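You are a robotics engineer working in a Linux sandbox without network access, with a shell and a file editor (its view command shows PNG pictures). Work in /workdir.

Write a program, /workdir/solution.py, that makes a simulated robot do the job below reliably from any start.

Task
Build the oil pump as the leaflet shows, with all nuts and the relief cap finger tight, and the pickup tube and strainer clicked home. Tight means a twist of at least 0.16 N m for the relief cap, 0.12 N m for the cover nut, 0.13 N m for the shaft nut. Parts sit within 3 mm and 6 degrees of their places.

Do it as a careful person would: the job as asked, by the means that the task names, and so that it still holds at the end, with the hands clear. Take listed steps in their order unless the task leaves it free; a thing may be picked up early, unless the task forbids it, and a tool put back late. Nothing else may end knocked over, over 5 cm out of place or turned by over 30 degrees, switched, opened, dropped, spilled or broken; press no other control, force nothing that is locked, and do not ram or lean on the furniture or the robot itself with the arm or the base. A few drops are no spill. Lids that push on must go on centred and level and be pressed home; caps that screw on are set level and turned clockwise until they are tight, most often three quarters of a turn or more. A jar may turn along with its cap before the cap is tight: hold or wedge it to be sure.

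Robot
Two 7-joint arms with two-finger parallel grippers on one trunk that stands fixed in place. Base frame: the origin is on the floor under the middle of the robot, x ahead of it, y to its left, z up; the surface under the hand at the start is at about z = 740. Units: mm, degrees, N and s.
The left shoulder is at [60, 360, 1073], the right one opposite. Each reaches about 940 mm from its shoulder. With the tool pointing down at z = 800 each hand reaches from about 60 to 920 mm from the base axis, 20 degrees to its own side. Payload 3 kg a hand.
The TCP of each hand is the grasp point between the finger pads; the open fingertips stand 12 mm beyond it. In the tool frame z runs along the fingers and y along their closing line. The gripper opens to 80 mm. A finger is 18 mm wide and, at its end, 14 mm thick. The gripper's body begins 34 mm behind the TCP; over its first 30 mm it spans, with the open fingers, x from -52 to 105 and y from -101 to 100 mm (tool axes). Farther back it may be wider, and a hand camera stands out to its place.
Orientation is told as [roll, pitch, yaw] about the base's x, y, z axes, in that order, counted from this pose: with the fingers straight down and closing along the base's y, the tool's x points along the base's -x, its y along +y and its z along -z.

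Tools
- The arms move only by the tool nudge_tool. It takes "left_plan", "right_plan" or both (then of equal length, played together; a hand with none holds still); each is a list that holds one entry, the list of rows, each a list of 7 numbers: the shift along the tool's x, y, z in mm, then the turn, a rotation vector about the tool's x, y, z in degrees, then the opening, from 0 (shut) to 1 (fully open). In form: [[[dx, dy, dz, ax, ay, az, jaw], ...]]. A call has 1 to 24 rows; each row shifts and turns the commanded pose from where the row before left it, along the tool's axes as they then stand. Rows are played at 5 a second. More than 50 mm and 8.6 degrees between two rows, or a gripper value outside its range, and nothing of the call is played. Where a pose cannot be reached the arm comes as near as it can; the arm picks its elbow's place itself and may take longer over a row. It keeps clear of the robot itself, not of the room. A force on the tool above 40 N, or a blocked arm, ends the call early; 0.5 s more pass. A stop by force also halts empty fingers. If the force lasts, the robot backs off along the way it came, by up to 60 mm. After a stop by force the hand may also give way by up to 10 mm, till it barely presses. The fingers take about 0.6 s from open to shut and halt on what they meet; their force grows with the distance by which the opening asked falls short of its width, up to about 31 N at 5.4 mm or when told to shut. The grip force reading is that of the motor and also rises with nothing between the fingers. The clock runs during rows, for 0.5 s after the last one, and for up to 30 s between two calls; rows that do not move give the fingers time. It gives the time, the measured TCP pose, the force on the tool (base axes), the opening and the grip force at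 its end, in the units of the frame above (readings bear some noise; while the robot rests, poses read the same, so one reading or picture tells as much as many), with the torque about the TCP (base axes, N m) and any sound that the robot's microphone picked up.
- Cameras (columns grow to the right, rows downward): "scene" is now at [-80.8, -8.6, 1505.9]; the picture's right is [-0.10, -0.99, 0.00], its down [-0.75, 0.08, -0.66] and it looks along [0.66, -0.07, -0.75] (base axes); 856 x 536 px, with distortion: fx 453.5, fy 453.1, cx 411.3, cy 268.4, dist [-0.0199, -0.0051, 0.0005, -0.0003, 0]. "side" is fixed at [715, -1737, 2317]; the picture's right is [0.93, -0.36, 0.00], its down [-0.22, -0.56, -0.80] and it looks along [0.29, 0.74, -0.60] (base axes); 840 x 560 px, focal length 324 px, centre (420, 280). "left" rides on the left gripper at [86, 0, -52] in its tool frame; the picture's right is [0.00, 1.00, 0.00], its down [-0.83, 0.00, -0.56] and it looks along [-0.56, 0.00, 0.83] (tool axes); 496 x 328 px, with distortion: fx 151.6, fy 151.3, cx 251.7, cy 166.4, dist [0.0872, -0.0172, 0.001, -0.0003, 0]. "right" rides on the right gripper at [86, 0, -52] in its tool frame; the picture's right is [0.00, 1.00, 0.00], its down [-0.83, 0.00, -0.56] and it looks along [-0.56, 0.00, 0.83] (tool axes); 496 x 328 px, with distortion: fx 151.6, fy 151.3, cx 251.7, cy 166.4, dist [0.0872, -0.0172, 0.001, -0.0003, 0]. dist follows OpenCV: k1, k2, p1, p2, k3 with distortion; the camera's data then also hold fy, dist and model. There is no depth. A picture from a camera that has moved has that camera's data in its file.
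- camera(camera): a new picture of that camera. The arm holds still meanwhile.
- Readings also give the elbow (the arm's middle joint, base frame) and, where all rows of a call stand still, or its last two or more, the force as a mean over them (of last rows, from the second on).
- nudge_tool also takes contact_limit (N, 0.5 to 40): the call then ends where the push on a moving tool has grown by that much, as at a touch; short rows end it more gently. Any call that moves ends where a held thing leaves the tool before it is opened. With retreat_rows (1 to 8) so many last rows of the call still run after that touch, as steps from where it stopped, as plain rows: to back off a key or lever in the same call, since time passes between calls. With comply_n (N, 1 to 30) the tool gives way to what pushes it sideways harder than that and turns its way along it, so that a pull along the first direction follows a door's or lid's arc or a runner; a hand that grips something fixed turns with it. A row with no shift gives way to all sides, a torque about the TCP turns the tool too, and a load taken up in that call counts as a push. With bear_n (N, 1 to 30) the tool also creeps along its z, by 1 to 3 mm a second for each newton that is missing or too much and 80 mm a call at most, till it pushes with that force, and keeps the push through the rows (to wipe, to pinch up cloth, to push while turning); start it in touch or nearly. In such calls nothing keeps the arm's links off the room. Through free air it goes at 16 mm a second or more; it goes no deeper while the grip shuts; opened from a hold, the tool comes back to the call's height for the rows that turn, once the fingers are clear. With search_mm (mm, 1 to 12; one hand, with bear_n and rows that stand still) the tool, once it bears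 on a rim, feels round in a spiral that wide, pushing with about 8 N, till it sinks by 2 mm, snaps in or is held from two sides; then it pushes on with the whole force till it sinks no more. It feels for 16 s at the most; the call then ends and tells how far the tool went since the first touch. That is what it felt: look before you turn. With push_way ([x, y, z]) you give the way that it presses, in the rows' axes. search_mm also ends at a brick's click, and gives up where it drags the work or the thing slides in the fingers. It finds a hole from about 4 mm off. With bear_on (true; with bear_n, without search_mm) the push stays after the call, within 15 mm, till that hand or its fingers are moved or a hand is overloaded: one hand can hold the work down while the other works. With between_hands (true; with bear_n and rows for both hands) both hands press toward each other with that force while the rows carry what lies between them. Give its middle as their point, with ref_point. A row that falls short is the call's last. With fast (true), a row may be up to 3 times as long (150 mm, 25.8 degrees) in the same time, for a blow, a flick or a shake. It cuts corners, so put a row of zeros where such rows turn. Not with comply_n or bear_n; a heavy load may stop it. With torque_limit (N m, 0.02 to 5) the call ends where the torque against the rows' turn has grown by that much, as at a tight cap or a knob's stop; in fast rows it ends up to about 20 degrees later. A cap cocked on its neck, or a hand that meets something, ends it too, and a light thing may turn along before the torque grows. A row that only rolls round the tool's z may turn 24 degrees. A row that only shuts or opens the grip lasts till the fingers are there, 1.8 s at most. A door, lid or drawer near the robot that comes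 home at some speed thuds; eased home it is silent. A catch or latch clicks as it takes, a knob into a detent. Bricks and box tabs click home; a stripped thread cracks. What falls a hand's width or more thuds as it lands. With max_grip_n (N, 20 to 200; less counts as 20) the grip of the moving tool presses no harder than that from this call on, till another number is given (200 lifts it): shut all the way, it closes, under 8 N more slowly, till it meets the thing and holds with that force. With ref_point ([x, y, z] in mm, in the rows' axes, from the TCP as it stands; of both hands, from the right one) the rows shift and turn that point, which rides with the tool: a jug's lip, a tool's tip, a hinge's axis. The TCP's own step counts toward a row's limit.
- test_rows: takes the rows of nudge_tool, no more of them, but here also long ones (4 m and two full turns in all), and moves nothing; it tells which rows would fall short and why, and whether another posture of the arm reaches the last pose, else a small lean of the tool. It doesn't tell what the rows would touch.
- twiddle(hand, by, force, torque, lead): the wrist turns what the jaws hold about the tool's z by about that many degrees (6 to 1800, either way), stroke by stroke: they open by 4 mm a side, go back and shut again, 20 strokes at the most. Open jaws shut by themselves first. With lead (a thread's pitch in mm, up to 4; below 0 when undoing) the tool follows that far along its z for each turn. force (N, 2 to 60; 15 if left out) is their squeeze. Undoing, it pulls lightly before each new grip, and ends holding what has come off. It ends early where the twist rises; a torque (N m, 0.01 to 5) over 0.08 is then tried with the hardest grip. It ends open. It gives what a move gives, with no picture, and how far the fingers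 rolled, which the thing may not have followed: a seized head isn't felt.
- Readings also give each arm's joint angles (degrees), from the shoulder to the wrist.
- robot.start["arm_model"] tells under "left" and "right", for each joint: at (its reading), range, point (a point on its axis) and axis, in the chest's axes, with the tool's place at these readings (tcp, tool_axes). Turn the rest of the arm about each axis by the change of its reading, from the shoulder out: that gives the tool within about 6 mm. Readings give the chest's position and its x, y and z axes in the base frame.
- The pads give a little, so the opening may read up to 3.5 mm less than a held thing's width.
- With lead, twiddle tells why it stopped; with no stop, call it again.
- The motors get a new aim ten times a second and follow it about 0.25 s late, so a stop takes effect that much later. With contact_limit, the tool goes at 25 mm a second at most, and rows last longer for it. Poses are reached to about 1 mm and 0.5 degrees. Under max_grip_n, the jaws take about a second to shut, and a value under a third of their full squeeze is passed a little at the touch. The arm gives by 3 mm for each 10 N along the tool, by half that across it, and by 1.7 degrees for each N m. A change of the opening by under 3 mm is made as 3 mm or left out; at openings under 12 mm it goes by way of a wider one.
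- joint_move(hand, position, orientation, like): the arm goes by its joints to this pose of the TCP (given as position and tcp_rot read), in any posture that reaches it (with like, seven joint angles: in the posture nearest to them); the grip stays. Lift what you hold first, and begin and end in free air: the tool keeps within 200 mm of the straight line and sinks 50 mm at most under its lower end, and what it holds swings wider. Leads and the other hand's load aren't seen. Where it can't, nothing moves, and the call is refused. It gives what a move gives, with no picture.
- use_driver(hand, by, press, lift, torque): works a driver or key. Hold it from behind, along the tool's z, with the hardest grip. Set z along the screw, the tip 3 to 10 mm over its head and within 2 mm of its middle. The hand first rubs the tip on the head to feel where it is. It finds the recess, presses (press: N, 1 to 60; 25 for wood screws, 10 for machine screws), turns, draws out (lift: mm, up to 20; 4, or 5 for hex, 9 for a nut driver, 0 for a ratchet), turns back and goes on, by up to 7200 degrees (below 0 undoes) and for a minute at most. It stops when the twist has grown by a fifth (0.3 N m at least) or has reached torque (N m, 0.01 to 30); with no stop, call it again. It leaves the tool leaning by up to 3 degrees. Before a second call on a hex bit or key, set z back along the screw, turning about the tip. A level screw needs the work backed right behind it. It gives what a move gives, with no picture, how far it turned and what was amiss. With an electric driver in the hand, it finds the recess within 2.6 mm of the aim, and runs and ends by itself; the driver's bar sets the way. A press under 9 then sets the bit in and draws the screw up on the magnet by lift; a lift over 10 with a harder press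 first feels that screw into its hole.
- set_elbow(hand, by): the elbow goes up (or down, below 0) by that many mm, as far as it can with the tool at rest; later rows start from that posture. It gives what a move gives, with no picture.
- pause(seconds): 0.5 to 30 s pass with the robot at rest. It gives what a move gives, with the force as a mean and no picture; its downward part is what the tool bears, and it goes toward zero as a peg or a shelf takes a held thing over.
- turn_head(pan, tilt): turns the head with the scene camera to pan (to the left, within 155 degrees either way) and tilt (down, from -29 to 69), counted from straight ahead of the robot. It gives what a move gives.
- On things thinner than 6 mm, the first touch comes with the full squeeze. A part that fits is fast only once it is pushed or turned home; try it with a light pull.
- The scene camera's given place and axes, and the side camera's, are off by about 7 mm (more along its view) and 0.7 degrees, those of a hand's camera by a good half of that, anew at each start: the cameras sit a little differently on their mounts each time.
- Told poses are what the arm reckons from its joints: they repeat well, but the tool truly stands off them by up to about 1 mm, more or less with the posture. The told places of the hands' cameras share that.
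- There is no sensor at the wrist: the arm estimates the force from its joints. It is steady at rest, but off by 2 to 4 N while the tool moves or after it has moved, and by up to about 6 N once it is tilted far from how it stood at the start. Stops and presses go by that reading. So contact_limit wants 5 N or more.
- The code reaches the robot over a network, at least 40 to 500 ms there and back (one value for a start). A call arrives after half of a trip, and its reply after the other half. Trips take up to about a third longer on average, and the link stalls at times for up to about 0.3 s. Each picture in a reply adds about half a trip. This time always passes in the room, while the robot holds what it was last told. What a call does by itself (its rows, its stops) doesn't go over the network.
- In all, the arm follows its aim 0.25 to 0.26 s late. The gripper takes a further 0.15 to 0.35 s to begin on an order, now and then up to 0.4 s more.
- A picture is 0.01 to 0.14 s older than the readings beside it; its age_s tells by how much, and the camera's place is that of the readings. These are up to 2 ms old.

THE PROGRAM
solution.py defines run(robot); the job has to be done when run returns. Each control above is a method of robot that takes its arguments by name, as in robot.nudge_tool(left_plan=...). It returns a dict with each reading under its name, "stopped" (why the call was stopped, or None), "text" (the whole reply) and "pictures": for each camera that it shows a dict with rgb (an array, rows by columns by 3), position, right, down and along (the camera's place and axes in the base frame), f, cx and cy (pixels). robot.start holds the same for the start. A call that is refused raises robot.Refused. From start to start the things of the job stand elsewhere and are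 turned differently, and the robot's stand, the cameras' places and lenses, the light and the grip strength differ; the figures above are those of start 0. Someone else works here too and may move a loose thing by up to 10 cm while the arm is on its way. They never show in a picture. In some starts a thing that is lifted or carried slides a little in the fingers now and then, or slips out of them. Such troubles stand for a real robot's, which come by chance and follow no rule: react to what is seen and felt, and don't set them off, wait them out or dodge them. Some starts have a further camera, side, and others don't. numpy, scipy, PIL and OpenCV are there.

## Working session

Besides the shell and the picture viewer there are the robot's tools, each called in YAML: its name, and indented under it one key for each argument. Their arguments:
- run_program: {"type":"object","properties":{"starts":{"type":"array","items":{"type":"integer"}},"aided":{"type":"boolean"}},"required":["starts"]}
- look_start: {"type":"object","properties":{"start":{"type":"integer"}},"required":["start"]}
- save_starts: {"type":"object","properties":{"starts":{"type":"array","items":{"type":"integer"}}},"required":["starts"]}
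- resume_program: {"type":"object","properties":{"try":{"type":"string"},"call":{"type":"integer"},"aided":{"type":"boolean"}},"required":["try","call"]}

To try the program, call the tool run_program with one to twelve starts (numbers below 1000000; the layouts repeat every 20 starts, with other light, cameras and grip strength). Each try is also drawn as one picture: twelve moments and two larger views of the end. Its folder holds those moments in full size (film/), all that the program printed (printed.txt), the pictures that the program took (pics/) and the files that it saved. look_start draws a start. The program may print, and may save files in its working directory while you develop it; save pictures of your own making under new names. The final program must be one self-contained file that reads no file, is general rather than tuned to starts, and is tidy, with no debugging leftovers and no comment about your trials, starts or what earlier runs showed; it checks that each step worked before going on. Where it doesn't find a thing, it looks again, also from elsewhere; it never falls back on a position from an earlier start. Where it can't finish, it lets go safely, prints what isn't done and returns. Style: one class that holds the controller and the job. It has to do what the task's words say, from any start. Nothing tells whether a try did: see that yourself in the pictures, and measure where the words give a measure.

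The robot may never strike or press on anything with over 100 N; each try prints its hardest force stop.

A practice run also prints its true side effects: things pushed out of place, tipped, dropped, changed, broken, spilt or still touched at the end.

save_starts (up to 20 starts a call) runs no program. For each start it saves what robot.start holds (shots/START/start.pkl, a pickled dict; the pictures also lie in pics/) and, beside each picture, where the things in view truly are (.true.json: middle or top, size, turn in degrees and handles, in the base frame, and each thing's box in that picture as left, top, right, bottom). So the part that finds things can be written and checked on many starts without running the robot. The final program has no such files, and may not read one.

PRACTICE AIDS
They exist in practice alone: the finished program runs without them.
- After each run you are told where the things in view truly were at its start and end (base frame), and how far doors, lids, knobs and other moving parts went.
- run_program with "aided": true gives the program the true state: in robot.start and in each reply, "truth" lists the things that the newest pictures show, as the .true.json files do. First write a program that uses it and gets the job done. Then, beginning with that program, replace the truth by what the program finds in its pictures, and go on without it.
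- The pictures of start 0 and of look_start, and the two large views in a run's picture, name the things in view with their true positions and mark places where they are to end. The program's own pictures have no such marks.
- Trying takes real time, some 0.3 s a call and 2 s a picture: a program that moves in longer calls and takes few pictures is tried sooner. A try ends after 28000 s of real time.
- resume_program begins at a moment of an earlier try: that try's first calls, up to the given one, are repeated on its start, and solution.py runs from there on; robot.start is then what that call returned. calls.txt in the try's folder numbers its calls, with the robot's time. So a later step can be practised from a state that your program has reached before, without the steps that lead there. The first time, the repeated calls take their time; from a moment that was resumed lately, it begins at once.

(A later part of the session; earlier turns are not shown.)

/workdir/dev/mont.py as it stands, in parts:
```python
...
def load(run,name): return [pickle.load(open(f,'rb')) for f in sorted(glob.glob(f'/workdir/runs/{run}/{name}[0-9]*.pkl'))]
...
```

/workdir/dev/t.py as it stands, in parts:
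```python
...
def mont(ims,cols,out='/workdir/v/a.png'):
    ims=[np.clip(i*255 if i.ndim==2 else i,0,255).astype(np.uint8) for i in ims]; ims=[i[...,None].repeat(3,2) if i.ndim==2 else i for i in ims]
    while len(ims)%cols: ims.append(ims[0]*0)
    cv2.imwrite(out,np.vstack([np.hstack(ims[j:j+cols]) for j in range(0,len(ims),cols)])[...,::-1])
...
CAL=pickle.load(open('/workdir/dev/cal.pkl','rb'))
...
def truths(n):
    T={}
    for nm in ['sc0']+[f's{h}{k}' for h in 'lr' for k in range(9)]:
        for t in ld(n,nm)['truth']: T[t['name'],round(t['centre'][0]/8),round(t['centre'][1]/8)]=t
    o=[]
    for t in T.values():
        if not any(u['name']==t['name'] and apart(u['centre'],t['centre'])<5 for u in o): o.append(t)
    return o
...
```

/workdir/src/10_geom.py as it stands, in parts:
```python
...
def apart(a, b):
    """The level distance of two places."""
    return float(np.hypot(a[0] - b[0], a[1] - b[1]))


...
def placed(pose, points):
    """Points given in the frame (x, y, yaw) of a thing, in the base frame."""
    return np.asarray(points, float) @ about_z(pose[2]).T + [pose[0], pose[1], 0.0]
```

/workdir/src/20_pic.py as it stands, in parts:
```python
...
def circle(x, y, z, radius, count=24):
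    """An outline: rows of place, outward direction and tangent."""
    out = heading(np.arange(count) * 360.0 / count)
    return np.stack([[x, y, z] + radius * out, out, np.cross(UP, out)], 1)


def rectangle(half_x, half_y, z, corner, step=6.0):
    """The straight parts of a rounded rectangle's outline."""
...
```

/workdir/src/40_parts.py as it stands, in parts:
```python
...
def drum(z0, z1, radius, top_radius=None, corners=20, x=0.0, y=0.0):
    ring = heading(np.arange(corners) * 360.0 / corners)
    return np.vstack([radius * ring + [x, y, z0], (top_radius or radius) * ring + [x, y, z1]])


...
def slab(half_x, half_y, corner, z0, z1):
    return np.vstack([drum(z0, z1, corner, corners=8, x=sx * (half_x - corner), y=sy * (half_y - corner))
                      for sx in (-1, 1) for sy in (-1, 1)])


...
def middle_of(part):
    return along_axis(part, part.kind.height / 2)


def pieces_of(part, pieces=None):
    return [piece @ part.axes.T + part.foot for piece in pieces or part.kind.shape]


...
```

```bash
cd /workdir && cat src/40_parts.py
```

```text
# --------------------------------------------------------------------------- the loose parts
# A part's frame has the origin under its foot and z up its axis. Its shape is a list of convex pieces.

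def drum(z0, z1, radius, top_radius=None, corners=20, x=0.0, y=0.0):
    ring = heading(np.arange(corners) * 360.0 / corners)
    return np.vstack([radius * ring + [x, y, z0], (top_radius or radius) * ring + [x, y, z1]])


def hexagon(z0, z1, across_flats):
    """A hexagon with its corners on the x axis, so that fingers closing along y meet its flats."""
    return drum(z0, z1, across_flats / np.sqrt(3), corners=6)


def block(low, high):
    return np.array(list(itertools.product(*zip(low, high))), float)


def slab(half_x, half_y, corner, z0, z1):
    return np.vstack([drum(z0, z1, corner, corners=8, x=sx * (half_x - corner), y=sy * (half_y - corner))
                      for sx in (-1, 1) for sy in (-1, 1)])


def teeth(z0, z1):
    return [drum(z0, z1, 13)] + [block((10, -2.2, z0), (21, 2.2, z1)) @ about_z(36 * k).T for k in range(10)]


def kind(count, colour, shape, period=0, seen=None, shaft=None, light=(-9, 9), hue=(-9, 9), lies=(), **grip):
    """A kind of part.

    period: the turn after which it looks the same (0: round). seen: the pieces that show their own colour
    when it stands, as polished flanks mirror the bench; shaft: such a flank in front of them. light, hue: its mean brightness and hue.
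    lies: the tilts at which it can rest when it has fallen over.
    """
    corners = np.vstack(shape)
    return Record(count=count, colour=colour, shape=shape, period=period, seen=seen, shaft=shaft, light=light, hue=hue,
                  lies=lies, height=corners[:, 2].max(), radius=np.hypot(corners[:, 0], corners[:, 1]).max(), **grip)


BRASS, COPPER = (0.0, 0.27), (0.3, 0.7)
KINDS = {
    "rack": kind(1, "warm", [block((-105, -65, 0), (105, 65, 14))], 180),
    "dowel": kind(2, "grey", [drum(0, 42, 5)], seen=[drum(40, 42, 4.7)], lies=(90,)),
    "short gear": kind(1, "grey", [drum(8, 32, 20.5), drum(0, 66, 7)], 36, [drum(30, 32, 17.5), drum(64, 66, 7)],
                       [drum(32, 56, 7)], lies=(90, 113)),
    "long gear": kind(1, "grey", [drum(8, 32, 20.5), drum(0, 85, 7), drum(85, 100, 5)], 36,
                      [drum(30, 32, 17.5), drum(84, 100, 5.5)], [drum(32, 76, 7)], lies=(90, 103)),
    "plunger": kind(1, "warm", [drum(0, 26, 8)], hue=BRASS, lies=(90,)),
    "spring": kind(1, "blue", [drum(0, 36, 7.5)], lies=(90,)),
    "relief cap": kind(1, "grey", [hexagon(0, 21, 30), drum(21, 31, 14, 12)], 60,
                       [hexagon(19, 21, 30), drum(21, 31, 14, 12)], light=(-9, -0.35), lies=(90, 180)),
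    "cover": kind(1, "grey", [slab(70, 52, 8, 0, 10), block((-33, -16, 10), (33, 16, 22))], 180, light=(0.1, 9)),
    "bush": kind(2, "warm", [drum(0, 17, 10), drum(17, 25, 13)], hue=COPPER, lies=(80, 180)),
    "cover nut": kind(4, "grey", [drum(0, 3, 11), hexagon(3, 11, 16)], light=(-0.3, 9), lies=(180,)),
    "drive gear": kind(1, "grey", [drum(0, 10, 32), drum(10, 20, 15)], light=(-9, -0.15), lies=(180,)),
    "shaft nut": kind(1, "warm", [drum(0, 3, 13), hexagon(3, 11, 19)], hue=BRASS, lies=(180,)),
    "tube": kind(1, "warm", [drum(0, 60, 9), drum(13, 16, 13), drum(60, 72, 9, 26.5), drum(72, 82, 26.5)], hue=BRASS,
                 lies=(77.1, 180)),
    "strainer": kind(1, "grey", [drum(0, 12, 29)], light=(0.0, 9)),
}


def make_part(name, middle, yaw=0.0, tilt=0.0, floor=TABLE):
    """A part that rests on the floor with the middle of its axis over a place; its axis leans toward yaw."""
    axes = about_z(yaw) @ turned([0, tilt, 0])
    lowest = (np.vstack(KINDS[name].shape) @ axes[2]).min()
    foot = at_height(np.asarray(middle[:2]) - axes[:2, 2] * KINDS[name].height / 2, floor - lowest)
    return Record(name=name, kind=KINDS[name], foot=foot, axes=axes, yaw=yaw, tilt=tilt, floor=floor, score=0.0)


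def along_axis(part, height):
    return part.foot + height * part.axes[:, 2]


def middle_of(part):
    return along_axis(part, part.kind.height / 2)


def pieces_of(part, pieces=None):
    return [piece @ part.axes.T + part.foot for piece in pieces or part.kind.shape]


def frame_round(view, pieces, margin):
    """The corner and shape of a window that holds the pieces' picture."""
    pixels = project(view, np.vstack(pieces))
    low = np.floor(pixels.min(0) - margin)
    return low, tuple(np.minimum(np.ceil(pixels.max(0) + margin - low).astype(int) + 1, 600)[::-1])


def silhouette(view, pieces, low, shape):
    """The share of each pixel of a window that the pieces cover."""
    fine = np.zeros((3 * shape[0], 3 * shape[1]), np.uint8)
    for piece in pieces:
        corners = np.rint(((project(view, piece) - low) * 3 + 1) * 16).astype(np.int32)
        cv2.fillConvexPoly(fine, cv2.convexHull(corners), 255, 8, 4)
    return cv2.resize(fine, shape[::-1], interpolation=cv2.INTER_AREA).astype(np.float32) / 255


def window(image, low, shape):
    """The part of an image that begins at a corner; beyond the picture it is 0."""
    shift = np.array([[1, 0, -low[0]], [0, 1, -low[1]]], np.float32)
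    return cv2.warpAffine(image, shift, shape[::-1], flags=cv2.INTER_NEAREST)


def match_part(views, part, reach, seen=None, band=3.0):
    """Shifts a part by up to reach to where its silhouettes match the views best, and scores it (1: perfectly)."""
    seen = seen or (part.kind.seen if part.tilt == 0 else None)
    pieces = pieces_of(part, seen)
    anchor = np.mean([piece.mean(0) for piece in pieces], 0)
    shifts = level_grid((0, 0), reach, reach, min(reach / 12, 1.5), 0.0)
    total, weights = np.full(shifts.shape[:2], 0.0), 0.01
    for view in views:
        blur = band * view.focal[0] / max((anchor - view.place) @ view.axes[2], 30.0)
        low, shape = frame_round(view, pieces, 2 * blur + 2)
        mask, care = silhouette(view, pieces, low, shape), window(view.clear, low, shape)
        shown = (mask * care).sum() / (mask.sum() + 1e-6)
        if shown < 0.6:
            continue
        if seen:
            care *= 1 - np.maximum(silhouette(view, pieces_of(part), low, shape) - mask, 0) * 0.7
        if seen and part.kind.shaft:
            care *= 1 - silhouette(view, pieces_of(part, part.kind.shaft), low, shape)
        rim = (cv2.GaussianBlur(mask, (0, 0), 0.7) - cv2.GaussianBlur(mask, (0, 0), blur + 0.7)) * care
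        inner, outer = np.maximum(rim, 0), np.maximum(-rim, 0)
        kernel = inner / (inner.sum() + 1e-6) - outer / (outer.sum() + 1e-6)
        moves = project(view, anchor + shifts) - project(view, anchor)
        pad = int(min(np.abs(moves).max(), 80)) + 2
        image = window(view.maps[part.kind.colour], low - pad, (shape[0] + 2 * pad, shape[1] + 2 * pad))
        weight = (shown * (view.place - anchor)[2] / np.linalg.norm(view.place - anchor)) ** 2
        total += weight * sample(cv2.matchTemplate(image, kernel, cv2.TM_CCORR), moves + pad)
        weights += weight
    peak = np.maximum(total - (total.max() - 0.03 * weights), 0)
    peak *= np.linalg.norm(shifts - shifts.reshape(-1, 3)[total.argmax()], axis=-1) < 4
    found = Record(**vars(part))
    found.foot = part.foot + np.tensordot(peak, shifts, 2) / peak.sum()
    found.score = float(total.max() / weights)
    return found


def colour_fit(views, part):
    """How well (0 to 1) the brightness and hue at a part's place suit its kind."""
    sums, pieces = np.full(4, 1e-6), pieces_of(part)
    for view in views:
        low, shape = frame_round(view, pieces, 1)
        mask = silhouette(view, pieces, low, shape) * window(view.maps[part.kind.colour] * view.clear, low, shape)
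        sums += [mask.sum()] + [(mask * window(m, low, shape)).sum() for m in (view.light, view.warm, view.orange)]
    light, hue = sums[1] / sums[0], sums[3] / sums[2]
    off = max(part.kind.light[0] - light, light - part.kind.light[1], 0) / 0.5
    if part.kind.colour == "warm":
        off += max(part.kind.hue[0] - hue, hue - part.kind.hue[1], 0) / 0.15
    part.dbg = light, hue
    return max(1 - off, 0.3)


def views_of(views, place, count):
    """The views that show a place most steeply."""
    showing = [view for view in views if sample(view.clear, project(view, place)) > 0.99]
    return sorted(showing, key=lambda view: apart(view.place, place) / (view.place[2] - place[2]))[:count]


def best_pose(views, name, near, reach, tilts, floor=TABLE):
    """The best match of a kind near a place, over these tilts and all turns that show."""
    period, trials = KINDS[name].period, []
    for tilt in tilts:
        step = 15 if tilt % 180 else 6
        yaws = range(0, 360, step) if tilt % 180 else range(0, period, step) if period > 36 else [0]
        found = max((match_part(views, make_part(name, near, yaw, tilt, floor), reach) for yaw in yaws),
                    key=lambda part: part.score)
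        if len(yaws) > 1:
            found = max((match_part(views, make_part(name, middle_of(found), found.yaw + turn, tilt, floor), 5)
                         for turn in np.linspace(-step, step, 9) * 0.67), key=lambda part: part.score)
        trials.append(found)
    found = max(trials, key=lambda part: part.score)
    found.score *= colour_fit(views, found)
    return found


def agreed(views, images, grid, slant, unseen):
    """The mean of the two lowest values that the views' images show at each point of a level grid.

    Views count only where they look down at no more than slant.
    """
    lowest, second = np.full((2,) + grid.shape[:2], 2.0, np.float32)
    for view, image in zip(views, images):
        near = np.linalg.norm(grid - view.place, axis=-1) * np.cos(np.radians(slant)) < view.place[2] - TABLE
        seen = sample(np.where(view.clear > 0, image, np.float32(9)), project(view, grid[near]), 9.0)
        seen[seen > 1] = 2
        second[near] = np.minimum(second[near], np.maximum(lowest[near], seen))
        lowest[near] = np.minimum(lowest[near], seen)
    return np.where(lowest > 1, unseen, np.where(second > 1, lowest, (lowest + second) / 2))


def covers(pieces, place, margin):
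    """Whether a place lies within a margin of the pieces, seen from above."""
    outline = cv2.convexHull(np.vstack(pieces)[:, :2].astype(np.float32))
    return cv2.pointPolygonTest(outline, (float(place[0]), float(place[1])), True) > -margin


def survey_grid(z):
    return level_grid((600, -100), 420, 700, 2.0, z)


def bench_area(views):
    """The cells of the survey grid on the open bench, and those within its rim on which something tall stands."""
    solid = (agreed(views, [view.thing for view in views], survey_grid(TABLE + 3), 68, 1) > 0.5).astype(np.uint8)
    padded = np.pad(cv2.morphologyEx(solid, cv2.MORPH_OPEN, np.ones((3, 3), np.uint8)), 1, constant_values=1)
    labels = ndimage.label(padded)[0]
    labels = ndimage.label(cv2.erode((labels != labels[0, 0])[1:-1, 1:-1].astype(np.uint8), np.ones((9, 9), np.uint8)))[0]
    bench = labels == 1 + np.argmax(np.bincount(labels.ravel())[1:])
    rim = cv2.fillConvexPoly(np.zeros_like(solid), cv2.convexHull(cv2.findNonZero(bench.astype(np.uint8))), 1)
    return bench, (rim > 0) & ~ndimage.binary_dilation(bench, iterations=4)


def spots(views, colour, bench):
    """The lumps of a colour on the bench: middle, radius of the circle that fits in, and the views that show it."""
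    heights, images = (6, 20, 32, 45), [view.maps[colour] for view in views]
    slices = np.array([agreed(views, images, survey_grid(TABLE + height), 55, 0) for height in heights])
    blobs = ndimage.binary_fill_holes((cv2.GaussianBlur(slices.max(0), (0, 0), 0.8) > 0.4) & bench)
    depth = cv2.GaussianBlur(ndimage.distance_transform_edt(blobs).astype(np.float32) * 2, (0, 0), 1.0)
    peaks = (depth > 1.5) & (depth > cv2.dilate(depth, np.ones((9, 9), np.uint8)) - 0.8)
    labels, count = ndimage.label(ndimage.binary_dilation(peaks, iterations=2))
    for label in range(1, count + 1):
        cells = labels == label
        place = survey_grid(TABLE + heights[np.argmax(slices[:, cells].mean(1))])[cells].mean(0)
        radius, near = depth[cells].max(), views_of(views, place, 6)
        ring = place + (1.5 * radius + 12) * heading(np.arange(0, 360, 15))
        round_it = np.median([sample(view.maps[colour], project(view, ring)) for view in near] or [np.ones(24)], 0)
        if round_it.mean() < (0.7 if radius > 35 else 0.4):
            yield Record(colour=colour, place=place, radius=radius, views=near)


def find_parts(views, wanted, taken, bench):
    """Finds the parts named in wanted on the bench, but not within the shapes of taken."""
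    found, wanted, taken = [], list(wanted), list(taken)
    lumps = [spot for colour in ("grey", "warm", "blue") for spot in spots(views, colour, bench)]

    def trials(names, fallen):
        for spot, name in itertools.product(lumps, sorted(names)):
            sort = KINDS[name]
            if (sort.colour != spot.colour or not sort.radius / 4 - 2 < spot.radius < sort.radius + 12
                    or any(covers(shape, spot.place, 3) for shape in taken)):
                continue
            on_rack = any(part.name == "rack" and covers(pieces_of(part), spot.place, 0) for part in found)
            if on_rack and spot.colour == "warm":
                continue
            floor = TABLE + (0 if not on_rack else 4 if name == "dowel" and not fallen else 14)
            if fallen and sort.lies:
                yield best_pose(spot.views[:4], name, spot.place, 12 + sort.height / 2 * (sort.height > 60), sort.lies, floor)
            elif not fallen:
                yield best_pose(spot.views, name, spot.place, max(12, sort.radius / 3), [0], floor)

    def accept(candidates, least):
        for part in sorted(candidates, key=lambda part: -part.score):
            if (part.score > least and part.name in wanted
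                    and not any(covers(shape, middle_of(part), 3) for shape in taken)):
                wanted.remove(part.name)
                found.append(part)
                taken.extend([pieces_of(part)] if part.name != "rack" else [])

    accept(trials({"rack", "cover"} & set(wanted), False), 0.35)
    accept(trials({"tube"} & set(wanted), True), 0.5)
    standing = list(trials(set(wanted) - {"rack", "cover"}, False))
    accept(standing, 0.52)
    accept(standing + list(trials(set(wanted), True)), 0.22)
    return found


def find_walls(tall):
    """Convex solids for the tall things at the back of the bench.

    A long edge that faces the robot is the foot of the leaflet, which leans back.
    """
    grid = survey_grid(TABLE)
    mask = cv2.morphologyEx(tall.astype(np.uint8), cv2.MORPH_OPEN, np.ones((13, 13), np.uint8))
    walls = []
    for contour in cv2.findContours(mask, cv2.RETR_EXTERNAL, cv2.CHAIN_APPROX_SIMPLE)[0]:
        corners = grid[tuple(cv2.approxPolyDP(contour, 3, True)[:, 0, ::-1].T)]
        for a, b in zip(corners, np.roll(corners, -1, 0)):
            inward = np.cross(UP, b - a) / max(apart(a, b), 1e-6)
            lean = 0.34 if apart(a, b) > 250 and inward[0] > 0.7 else 0.0
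            foot = np.array([a, b, a + 100 * inward, b + 100 * inward]) if lean else np.array([a, b, (a + b) / 2 + 8 * inward])
            walls.append(np.vstack([foot, foot + 270 * (UP + lean * inward)]))
    return walls
```

```bash
cd /workdir && cat dev/t.py dev/p9.py && cat dev/base.py dev/arm.py dev/c1.py && cat dev/kin.py
```

```text
import glob,pickle,sys,time
for f in sorted(glob.glob('/workdir/src/[1-8]*.py')): exec(compile(open(f).read(),f,'exec'))
np.set_printoptions(precision=2,suppress=True,linewidth=200)
def ld(n,name): return pickle.load(open(glob.glob(f'/workdir/runs/02[01]_start{n}/{name}.pkl')[0],'rb'))
def V(d): return add_colour_maps(make_view(d,d['tcp'][1] if d.get('tcp') else None))
def tbody(T):
    t=[t for t in T if t['name']=='oil pump body'][0]; return np.r_[np.array(t['centre'][:2])-23.4*heading(t['yaw'])[:2],t['yaw']]
def mont(ims,cols,out='/workdir/v/a.png'):
    ims=[np.clip(i*255 if i.ndim==2 else i,0,255).astype(np.uint8) for i in ims]; ims=[i[...,None].repeat(3,2) if i.ndim==2 else i for i in ims]
    while len(ims)%cols: ims.append(ims[0]*0)
    cv2.imwrite(out,np.vstack([np.hstack(ims[j:j+cols]) for j in range(0,len(ims),cols)])[...,::-1])
def gam(rgb,g=.7): return 255*(np.clip(rgb,0,255)/255)**g
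CAL=pickle.load(open('/workdir/dev/cal.pkl','rb'))
def survey(n,ks=range(9)):
    vs=[]
    for h in 'lr':
        for k in ks:
            d=ld(n,f's{h}{k}'); v=V(d); v.tcp=d['tcp'][0]; remount(v,CAL[n,h][0]); hide_gripper(v,80); vs.append(v)
    return vs
def truths(n):
    T={}
    for nm in ['sc0']+[f's{h}{k}' for h in 'lr' for k in range(9)]:
        for t in ld(n,nm)['truth']: T[t['name'],round(t['centre'][0]/8),round(t['centre'][1]/8)]=t
    o=[]
    for t in T.values():
        if not any(u['name']==t['name'] and apart(u['centre'],t['centre'])<5 for u in o): o.append(t)
    return o
def top(im): return im[::-1,::-1]
NM={'long-shaft gear':'long gear','short-shaft gear':'short gear','relief plunger':'plunger','relief spring':'spring','flanged bush':'bush','pump cover':'cover'}
def show(v,p,half=30,k=4,pieces=None,mp=None,dots=None):
    u=project(v,middle_of(p) if hasattr(p,'kind') else p); M=np.array([[k,0,half*k-k*u[0]],[0,k,half*k-k*u[1]]]); sz=(int(2*half*k),)*2
    im=gam(cv2.warpAffine(v.rgb if mp is None else mp[...,None].repeat(3,2)*255,M,sz,flags=cv2.INTER_CUBIC)).astype(np.uint8).copy()
    if hasattr(p,'kind'):
        for pc in pieces_of(p,pieces):
            q=project(v,pc)*k+M[:,2]; cv2.polylines(im,[cv2.convexHull((q*16).astype(np.int32))],True,(255,0,0),1,cv2.LINE_AA,4)
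    if dots is not None:
        for q in project(v,dots)*k+M[:,2]:
            if np.abs(q).max()<5000: cv2.circle(im,(int(q[0]*16),int(q[1]*16)),16,(255,255,0),-1,cv2.LINE_AA,4)
    return top(im)
exec(open('/workdir/dev/t.py').read())
BODY=[np.vstack([slab(70,52,8,TABLE,FACE),drum(TABLE,FACE,18,x=98)])]
ALL=[k for k,K in KINDS.items() for _ in range(K.count)]
res={}; ims=[]
for n in map(int,sys.argv[1:]) if sys.argv[1:] else range(20,40):
    vs=survey(n); T=truths(n); t0=time.time(); b=CAL[n,'r'][1]; body=[placed(b,p) for p in BODY]
    bench,st=bench_area(vs); F=find_parts(vs,ALL,[body],bench); W=find_walls(st); res[n]=F,W
    o=''
    for t in T:
        nm=NM.get(t['name'],t['name'])
        if nm in KINDS:
            e=min([apart(middle_of(p),t['centre']) for p in F if p.name==nm]+[999])
            if e>3: o+=f' BAD {nm} {e:.0f}'
    miss=list(ALL); [miss.remove(p.name) for p in F]
    print(n,f'{time.time()-t0:.0f}s',o,'missing',miss,'walls',len(W),[(p.name,p.tilt,round(p.score,2)) for p in F if p.score<.5 or (p.tilt and p.name!='tube') or (p.name=='tube' and p.tilt!=77.1)])
    g=survey_grid(748)[::2,::2]; im=np.dstack([bench[::2,::2]*60+st[::2,::2]*120]*3).astype(np.uint8); im=cv2.resize(im,None,fx=1.4,fy=1.4)
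    for col,L in(((255,0,0),[pc for p in F for pc in pieces_of(p)]+body),((255,255,0),W)):
        for pc in L: cv2.polylines(im,[cv2.convexHull((((pc[:,:2]-g[0,0,:2])/4*1.4)[:,::-1]).astype(np.int32))],True,col,1)
    ims.append(top(im))
mont(ims,4); 
if not sys.argv[1:]: pickle.dump(res,open('/workdir/dev/found.pkl','wb'))
import numpy as np, cv2, pickle, json, time
from scipy.spatial.transform import Rotation as Rot
R0=np.diag([-1.,1.,-1.])
def rpy2R(r): return Rot.from_euler('xyz',r,degrees=True).as_matrix()@R0
def R2rpy(R): return Rot.from_matrix(R@R0).as_euler('xyz',degrees=True)
class Cam:
    def __init__(s,p):
        s.rgb=p.get('rgb'); s.c=np.array(p['position'],float)
        s.R=np.array([p['right'],p['down'],p['along']],float)
        s.K=np.array([[p['f'],0,p['cx']],[0,p.get('fy',p['f']),p['cy']],[0,0,1.]])
        s.d=np.array(p.get('dist',[0]*5),float)
    def proj(s,P):
        P=np.asarray(P,float); q=(P-s.c)@s.R.T
        x=q[...,0]/q[...,2]; y=q[...,1]/q[...,2]; r=x*x+y*y; k1,k2,p1,p2,k3=s.d
        g=1+k1*r+k2*r*r+k3*r**3
        return np.stack([s.K[0,0]*(x*g+2*p1*x*y+p2*(r+2*x*x))+s.K[0,2],s.K[1,1]*(y*g+p1*(r+2*y*y)+2*p2*x*y)+s.K[1,2]],-1)
    def ray(s,uv):
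        uv=np.asarray(uv,float); n=cv2.undistortPointsIter(uv.reshape(-1,1,2),s.K,s.d,None,None,(3,50,1e-9)).reshape(-1,2)
        return (np.c_[n,np.ones(len(n))]@s.R).reshape(uv.shape[:-1]+(3,))
    def onz(s,uv,z):
        d=s.ray(uv); return s.c+d*((z-s.c[2])/d[...,2])[...,None]
class Bot:
    def __init__(s,robot):
        s.r=robot; s.last=robot.start; s.jaw={'left':1.,'right':1.}; s.n=0; s.log=[]
    def pose(s,h): return np.array(s.last[h+'_position'],float),rpy2R(s.last[h+'_tcp_rot'])
    def call(s,name,**kw):
        t=time.time(); o=getattr(s.r,name)(**kw); s.n+=1
        if 'left_position' in o: s.last=o
        return o
    def rows(s,p,R,p1,R1,jaw,step=45,ang=8):
        rv=Rot.from_matrix(R.T@R1).as_rotvec(degrees=True)
        n=max(1,int(np.ceil(max(np.linalg.norm(p1-p)/step,np.linalg.norm(rv)/ang))))
        out=[];Rk=R;dR=Rot.from_rotvec(rv/n,degrees=True).as_matrix()
        for k in range(n):
            out.append([*map(float,Rk.T@(p1-p)/n),*map(float,rv/n),float(jaw)]); Rk=Rk@dR
        return out
    def go(s,h,p1,R1=None,jaw=None,step=45,**kw):
        p,R=s.pose(h)
        if R1 is None: R1=R
        if np.shape(R1)==(3,): R1=rpy2R(R1)
        if jaw is not None: s.jaw[h]=jaw
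        rows=s.rows(p,R,np.array(p1,float),R1,s.jaw[h],step)
        for k in range(0,len(rows),24):
            o=s.call('nudge_tool',**{h+'_plan':[rows[k:k+24]]},**kw)
            if o['stopped']: break
        print('   ',h,s.last[h+'_position'],s.last[h+'_tcp_rot'],s.last[h+'_contact_force'],s.last[h+'_moment'],s.last[h+'_grip_width'],'t',s.last['clock'])
        return o
    def keep(s,o,name):
        pickle.dump(o,open(name+'.pkl','wb'))
    def cam_to(s,h,c,rpy):
        R=rpy2R(rpy); return s.go(h,np.array(c,float)-R@np.array([86,0,-52.]),R)
    def snap(s,h,name):
        o=s.call('camera',camera=h); d=dict(o['pictures'][h]); d['tcp']=s.pose(h) if h!='scene' else None; d['truth']=o.get('truth'); d['read']={k:v for k,v in s.last.items() if k not in('pictures',)}
        pickle.dump(d,open(name+'.pkl','wb')); return d
def Ryaw(yaw,pitch=0,roll=0): return rpy2R([roll,pitch,yaw])
class Arm:
    def __init__(s,b,h):
        s.b=b; s.h=h; s.sync(); s.jaw=min(1,b.last[h+'_grip_width']/80) if b.last[h+'_grasp_force']<5 else 0
    def meas(s): return s.b.pose(s.h)
    def sync(s): s.p,s.R=s.meas(); s.n=0
    def rd(s,k): return s.b.last[s.h+'_'+k]
    def show(s,tag=''):
        if tag in('','fine') and not s.b.last['stopped']: return
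        tag=f"#{s.b.n} {tag} "+(s.b.last['stopped'] or '').replace("the force on the tool changed by as much as was asked","touch").split("; the commanded")[0]
        o=s.b.last; extra=[l[:230] for l in o["text"].split("\n") if not l.startswith(("left","right","chest","head","clock","stopped","stops so"))]
        print(f"   {tag} {s.h[0]} {s.rd('position')} {s.rd('tcp_rot')} F{s.rd('contact_force')} M{s.rd('moment')} w{s.rd('grip_width')} g{s.rd('grasp_force')} j7 {s.rd('joint angles')[6]} t{o['clock']}",extra or '')
    def raw(s,rows,tag='',**kw):
        o=s.b.call('nudge_tool',**{s.h+'_plan':[[[float(v) for v in r] for r in rows]]},**kw); s.sync(); s.jaw=rows[-1][6]; s.show(tag); return o
    def to(s,p1,R1=None,jaw=None,step=45,tag='',hold=0,**kw):
        if R1 is None: R1=s.R
        if np.shape(R1)==(): R1=Ryaw(R1)
        if jaw is not None: s.jaw=jaw
        p1=np.array(p1,float); rows=s.b.rows(s.p,s.R,p1,R1,s.jaw,step)+[[0,0,0,0,0,0,s.jaw]]*hold
        for k in range(0,len(rows),24):
            o=s.b.call('nudge_tool',**{s.h+'_plan':[rows[k:k+24]]},**kw)
            if o['stopped']: break
        m,Rm=s.meas()
        if o['stopped'] or np.linalg.norm(m-p1)>4: s.sync()
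        else:
            s.p,s.R=p1,R1
            if s.n<4 and not kw:
                s.n+=1; g=1/(s.n+1); s.p=s.p+g*(m-s.p); s.R=s.R@Rot.from_rotvec(g*Rot.from_matrix(s.R.T@Rm).as_rotvec()).as_matrix()
        s.show(tag); return o
    def z(s,z,**kw): return s.to([s.p[0],s.p[1],z],**kw)
    def fine(s,p1,R1=None,tol=.35):
        p1=np.array(p1,float)
        if R1 is None: R1=s.R
        s.to(p1,R1)
        for k in range(4):
            e=p1-s.meas()[0]
            if np.hypot(*e[:2])<tol: break
            s.to(s.p+e*[.7,.7,0],R1,tag='fine')
    def grip(s,w,**kw):
        s.jaw=w/80; o=s.b.call('nudge_tool',**{s.h+'_plan':[[[0,0,0,0,0,0,s.jaw]]]},**kw); s.show('grip'); return o
    def travel(s,p,yaw,zs=900,jaw=None):
        if s.p[2]<zs-1: s.z(zs)
        s.to([p[0],p[1],zs],yaw,jaw=jaw)
    def look(s,name): return s.b.snap(s.h,name)
def Rz(a):
    a=np.radians(a); return np.array([[np.cos(a),-np.sin(a),0],[np.sin(a),np.cos(a),0],[0,0,1]])
def B(x,y,z=0): return np.array([620.3,-19.1,z])+Rz(-2.65)@np.array([x,y,0])
def truth(b,names):
    o=b.call('camera',camera='scene')
    print('TRUTH',[(t['name'],t['centre'],t['foot_top_z'],t['yaw'],t['tilt']) for t in o['truth'] if any(n in t['name'] for n in names)])

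def where(b,name,near=None):
    o=b.call('camera',camera='scene'); T=[t for t in o['truth'] if t['name']==name]
    t=min(T,key=lambda t:np.hypot(t['centre'][0]-near[0],t['centre'][1]-near[1])); print('at',name,t['centre'],t['yaw']); return np.array(t['centre'][:2]),t['yaw']
def tw(A,tag='twiddle',**kw):
    o=A.b.call('twiddle',hand=A.h,**kw); A.sync(); A.jaw=A.rd('grip_width')/80; A.show(tag); return o
def pick(A,name,near,z,opening,yaw=None,dyaw=0,zs=900,off=[0,0]):
    b=A.b; p,y=where(b,name,near)
    for k in range(3):
        A.travel(p+Rz(y)[:2,:2]@off,y+dyaw if yaw is None else yaw,jaw=opening/80,zs=zs); A.fine([*(p+Rz(y)[:2,:2]@off),z+25])
        q,y=where(b,name,p)
        if np.hypot(*(q-p))<1.5: break
        p=q
    A.z(z); A.grip(0)
def strokes(A,n,ang,wopen,tq=.3,lead=1.5):
    """hand is open at the stroke's start"""
    m=int(np.ceil(ang/24)); p=A.p.copy(); R=A.R.copy(); j=wopen/80
    for k in range(n):
        o=A.b.call('nudge_tool',**{A.h+'_plan':[[[0,0,0,0,0,0,0]]+[[0,0,0,0,0,ang/m,0]]*m]},torque_limit=tq); A.jaw=0
        A.show(f'stroke{k}')
        if o['stopped']: A.sync(); return True
        dz=lead*ang/360
        A.b.call('nudge_tool',**{A.h+'_plan':[[[0,0,0,0,0,0,j]]+[[0,0,0,0,0,-ang/m,j]]*m+[[0,0,dz,0,0,0,j]]]}); A.jaw=j; A.p=A.p-[0,0,dz]
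def both(b,PL,PR):
    rl=b.rows(*b.pose('left'),np.array(PL,float),R0,1.); rr=b.rows(*b.pose('right'),np.array(PR,float),R0,1.)
    n=max(len(rl),len(rr)); z=[0,0,0,0,0,0,1.]
    b.call('nudge_tool',left_plan=[rl+[z]*(n-len(rl))],right_plan=[rr+[z]*(n-len(rr))])
def run(robot):
    t0=time.time()
    b=Bot(robot); T=[t for t in robot.start['truth'] if t['name']=='oil pump body'][0]
    pickle.dump(robot.start,open('start.pkl','wb'))
    both(b,[450,420,1000],[450,-420,1000])
    k=0
    for i,(yl,yr) in enumerate([(400,-120),(160,-340),(-80,-560)]):
        for x in ([350,520,690] if i%2==0 else [690,520,350]):
            both(b,[x,yl,930],[x,yr,930]); b.snap('left',f'sl{k}'); b.snap('right',f'sr{k}'); k+=1
    both(b,[300,520,1000],[300,-520,1000]); b.snap('scene','sc0')
    c=np.array(T['centre'][:2])-Rz(T['yaw'])[:2,:2]@[23.4,0]
    for h,sg in(('left',1),('right',-1)):
        A=Arm(b,h); sh=np.array([60,360*sg]); az=np.degrees(np.arctan2(*(c-sh)[::-1]))
        for k,(dy,z,off) in enumerate([(0,930,0),(80,860,30),(-80,860,30),(0,860,90)]):
            y=az+dy; p=c+Rz(y)[:2,:2]@[86-off,0]; r=np.hypot(*(p-sh))
            if r>780: p=sh+(p-sh)*780/r
            if k==0: A.to([*p,960],y)
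            A.to([*p,z],y); A.look(f'c{h[0]}{k}')
        A.z(960); A.to([300,520*sg,1000],0)
    print('real',time.time()-t0,'clock',b.last['clock'],t0)
import sys; sys.path.insert(0,'/workdir/dev')
from base import *
def Rz(a):
    a=np.radians(a); return np.array([[np.cos(a),-np.sin(a),0],[np.sin(a),np.cos(a),0],[0,0,1]])
def Ryaw(yaw,pitch=0,roll=0): return rpy2R([roll,pitch,yaw])
class Kin:
    def __init__(s,start,h):
        m=start['arm_model'][h]; s.q0=np.array(m['at']); s.lim=np.array(m['range']); o=np.array(start['chest position']); A=np.array(start['chest axes']).T
        s.P=np.array(m['point'])@A.T+o; s.A=np.array(m['axis'])@A.T; s.tcp=A@m['tcp']+o; s.Rt=A@np.array(m['tool_axes']).T
        side=1 if h=='right' else -1
        w=s.P[5]; a6=s.A[5]*side; f=s.A[4]*np.sign(s.A[4]@(w-s.P[3])); z=s.Rt[:,2]; x=s.Rt[:,0]; y=s.Rt[:,1]; t=s.tcp
        # (last joint that moves it, a, b, r)
        s.caps=[(3,s.P[3]-60*s.A[3],s.P[3]+60*s.A[3],65),(4,w-384*f,w-230*f,60),(4,w-230*f+20*a6,w-100*f+90*a6,40),(4,w-100*f+90*a6,w+80*a6,42),(4,w+50*a6,w+85*a6,52),
                (5,w-5*a6,w+20*a6,52),(5,t-250*z,t-160*z,47),(6,t-150*z,t-110*z,46),(6,t-72*z-75*y,t-72*z+75*y,33),(6,t-66*z-38*x,t-66*z+90*x,21)]
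    def fk(s,q):
        R=np.eye(3); p=np.zeros(3); T=[]; ax=[]; pt=[]
        for i in range(7):
            a=R@s.A[i]; c=R@s.P[i]+p; ax.append(a); pt.append(c)
            Q=Rot.from_rotvec(a*np.radians(q[i]-s.q0[i])).as_matrix(); R=Q@R; p=Q@(p-c)+c; T.append((R,p))
        return R@s.tcp+p,R@s.Rt,T,np.array(ax),np.array(pt)
    def ik(s,q,p,R,rest=None,n=30,k=0.):
        q=np.array(q,float)
        for it in range(n):
            p0,R0_,T,ax,pt=s.fk(q); e=np.r_[(p-p0)/300,Rot.from_matrix(R@R0_.T).as_rotvec()]
            J=np.vstack([np.cross(ax,p0-pt).T/300,ax.T]); Ji=J.T@np.linalg.inv(J@J.T+1e-4*np.eye(6)); d=Ji@e
            if rest is not None: d+=k*(np.eye(7)-Ji@J)@np.radians(rest-q)
            d*=min(1,.3/np.abs(d).max()); q=np.clip(q+np.degrees(d),s.lim[:,0]+2,s.lim[:,1]-2)
            if np.abs(e).max()<1e-4 and rest is None: break
        return q,np.abs(e).max()
    def follow(s,q,p1,R1,**kw):
        p,R=s.fk(q)[:2]; rv=Rot.from_matrix(R.T@R1).as_rotvec(); n=12
        for t in np.arange(1,n+1)/n: q,e=s.ik(q,p+t*(p1-p),R@Rot.from_rotvec(t*rv).as_matrix(),n=5 if t<1 else 15,**kw)
        return q,e
    def balls(s,q):
        T=s.fk(q)[2]; o=[]
        for k,(j,a,b,r) in enumerate(s.caps):
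            for t in np.linspace(0,1,6): o.append([*(T[j][0]@(a+t*(b-a))+T[j][1]),r,k])
        return np.array(o)
def gap(a,b):
    d=np.linalg.norm(a[:,None,:3]-b[None,:,:3],axis=-1)-a[:,None,3]-b[None,:,3]; i,j=np.unravel_index(d.argmin(),d.shape); return round(d.min()),int(a[i,4]),int(b[j,4])
if __name__=='__main__':
    st=pickle.load(open('/workdir/shots/0/start.pkl','rb')); L=Kin(st,'left'); R=Kin(st,'right')
    qr=[40.4,33.4,-8.7,106.6,7.2,40.4,-72.3]
    for ql in([9.4,17.9,15.4,132.0,91.7,35.6,-138.9],[13.2,28.1,17.2,123.9,97.8,30.6,-143.4],[-26.3,51.1,61.5,124.1,71.7,1.7,-138.0]):
        a,b=L.balls(ql),R.balls(qr); print(L.fk(ql)[0].round(1),R2rpy(L.fk(ql)[1]).round(1),R.fk(qr)[0].round(1),gap(a,b),gap(a[a[:,4]<7],b[b[:,4]<7]))
    print(L.follow(L.q0,np.array([546.4,24.3,835.3]),Ryaw(-80,-50)))
    print(R.follow(R.q0,np.array([603,-18.3,846.8]),Ryaw(100)))
```

View /workdir/start0/pics/000_scene.png

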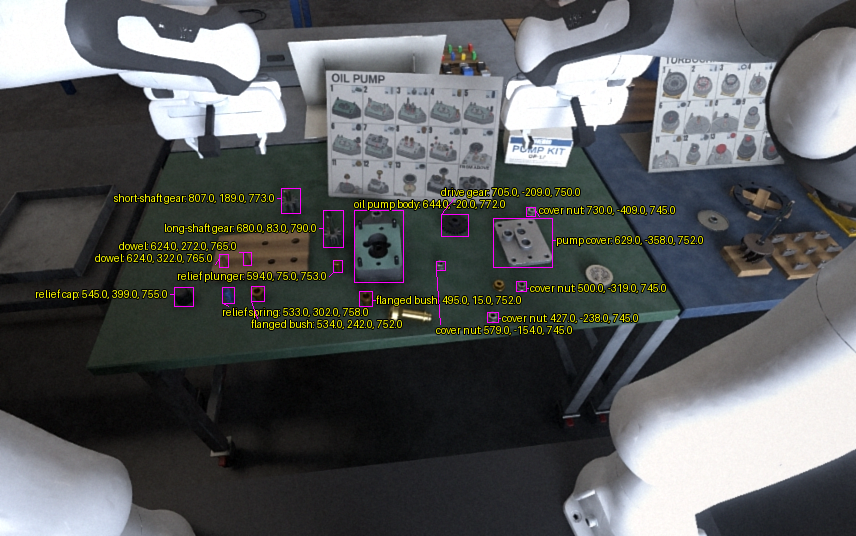

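```bash
cd /workdir && cat > dev/q1.py <<'E'
exec(open('/workdir/dev/t.py').read())
res=pickle.load(open('/workdir/dev/found.pkl','rb'))
BODY=[slab(70,52,8,TABLE,FACE),drum(TABLE,FACE,18,x=98)]
ims=[]
def px(p): return np.stack([(550-p[...,1])*.3,(1000-p[...,0])*.3],-1)
for n in range(20,40):
    F,W=res[n]; im=np.full((250,400,3),255,np.uint8); b=CAL[n,'r'][1]
    for col,L in(((0,0,0),[pc for p in F for pc in pieces_of(p)]),((0,140,0),[placed(b,p) for p in BODY]),((200,200,0),W)):
        for pc in L: cv2.polylines(im,[cv2.convexHull(px(pc).astype(np.int32))],True,col,1)
    for t in truths(n): cv2.circle(im,tuple(px(np.array(t['centre'],float)).astype(int)),1,(255,0,0),-1)
    for s in(1,-1): cv2.circle(im,tuple(px(np.array([60,360.*s])).astype(int)),int(800*.3),(150,150,255),1)
    cv2.putText(im,str(n%20),(5,15),0,.5,(0,0,0)); cv2.rectangle(im,(0,0),(399,249),(0,0,0)); ims.append(im)
    print(n%20,b.round(0),[ (p.name,middle_of(p).round(0)[:2].tolist()) for p in F if min(apart(middle_of(p),(60,360)),apart(middle_of(p),(60,-360)))>740])
mont(ims,4)
E
python dev/q1.py
```

```text
0 [620. -19.  -3.] [('short gear', [809.0, 190.0])]
1 [ 577. -133.    2.] [('tube', [734.0, -12.0])]
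2 [579. -34. 268.] []
3 [589. -64. 181.] [('relief cap', [729.0, -14.0])]
4 [ 619. -143.   70.] [('bush', [756.0, -2.0])]
5 [568.  32. 190.] [('tube', [856.0, 271.0])]
6 [614. -30. 272.] [('tube', [784.0, 42.0]), ('relief cap', [856.0, 294.0]), ('short gear', [739.0, -55.0])]
7 [492. -87. 270.] []
8 [426. -89.  -3.] []
9 [ 509. -107.  206.] [('plunger', [855.0, 303.0])]
10 [722. -62. 233.] [('tube', [884.0, 164.0]), ('dowel', [893.0, -347.0])]
11 [681. -92. 282.] []
12 [ 509. -169.  270.] []
13 [610.  30. 270.] [('plunger', [754.0, -22.0])]
14 [520. -37. 273.] [('bush', [777.0, 164.0])]
15 [535.  66. 273.] [('long gear', [816.0, 350.0])]
16 [ 696. -135.   92.] [('spring', [757.0, 35.0]), ('bush', [807.0, 238.0])]
17 [502. -43.  72.] [('tube', [784.0, 67.0]), ('bush', [814.0, 368.0]), ('spring', [801.0, -41.0]), ('short gear', [865.0, 190.0])]
18 [ 663. -199.  341.] [('bush', [796.0, 26.0]), ('bush', [851.0, 214.0]), ('long gear', [808.0, 116.0])]
19 [ 704. -105.   98.] [('cover', [800.0, -418.0]), ('bush', [843.0, 337.0]), ('relief cap', [830.0, 235.0]), ('short gear', [830.0, 91.0])]
```

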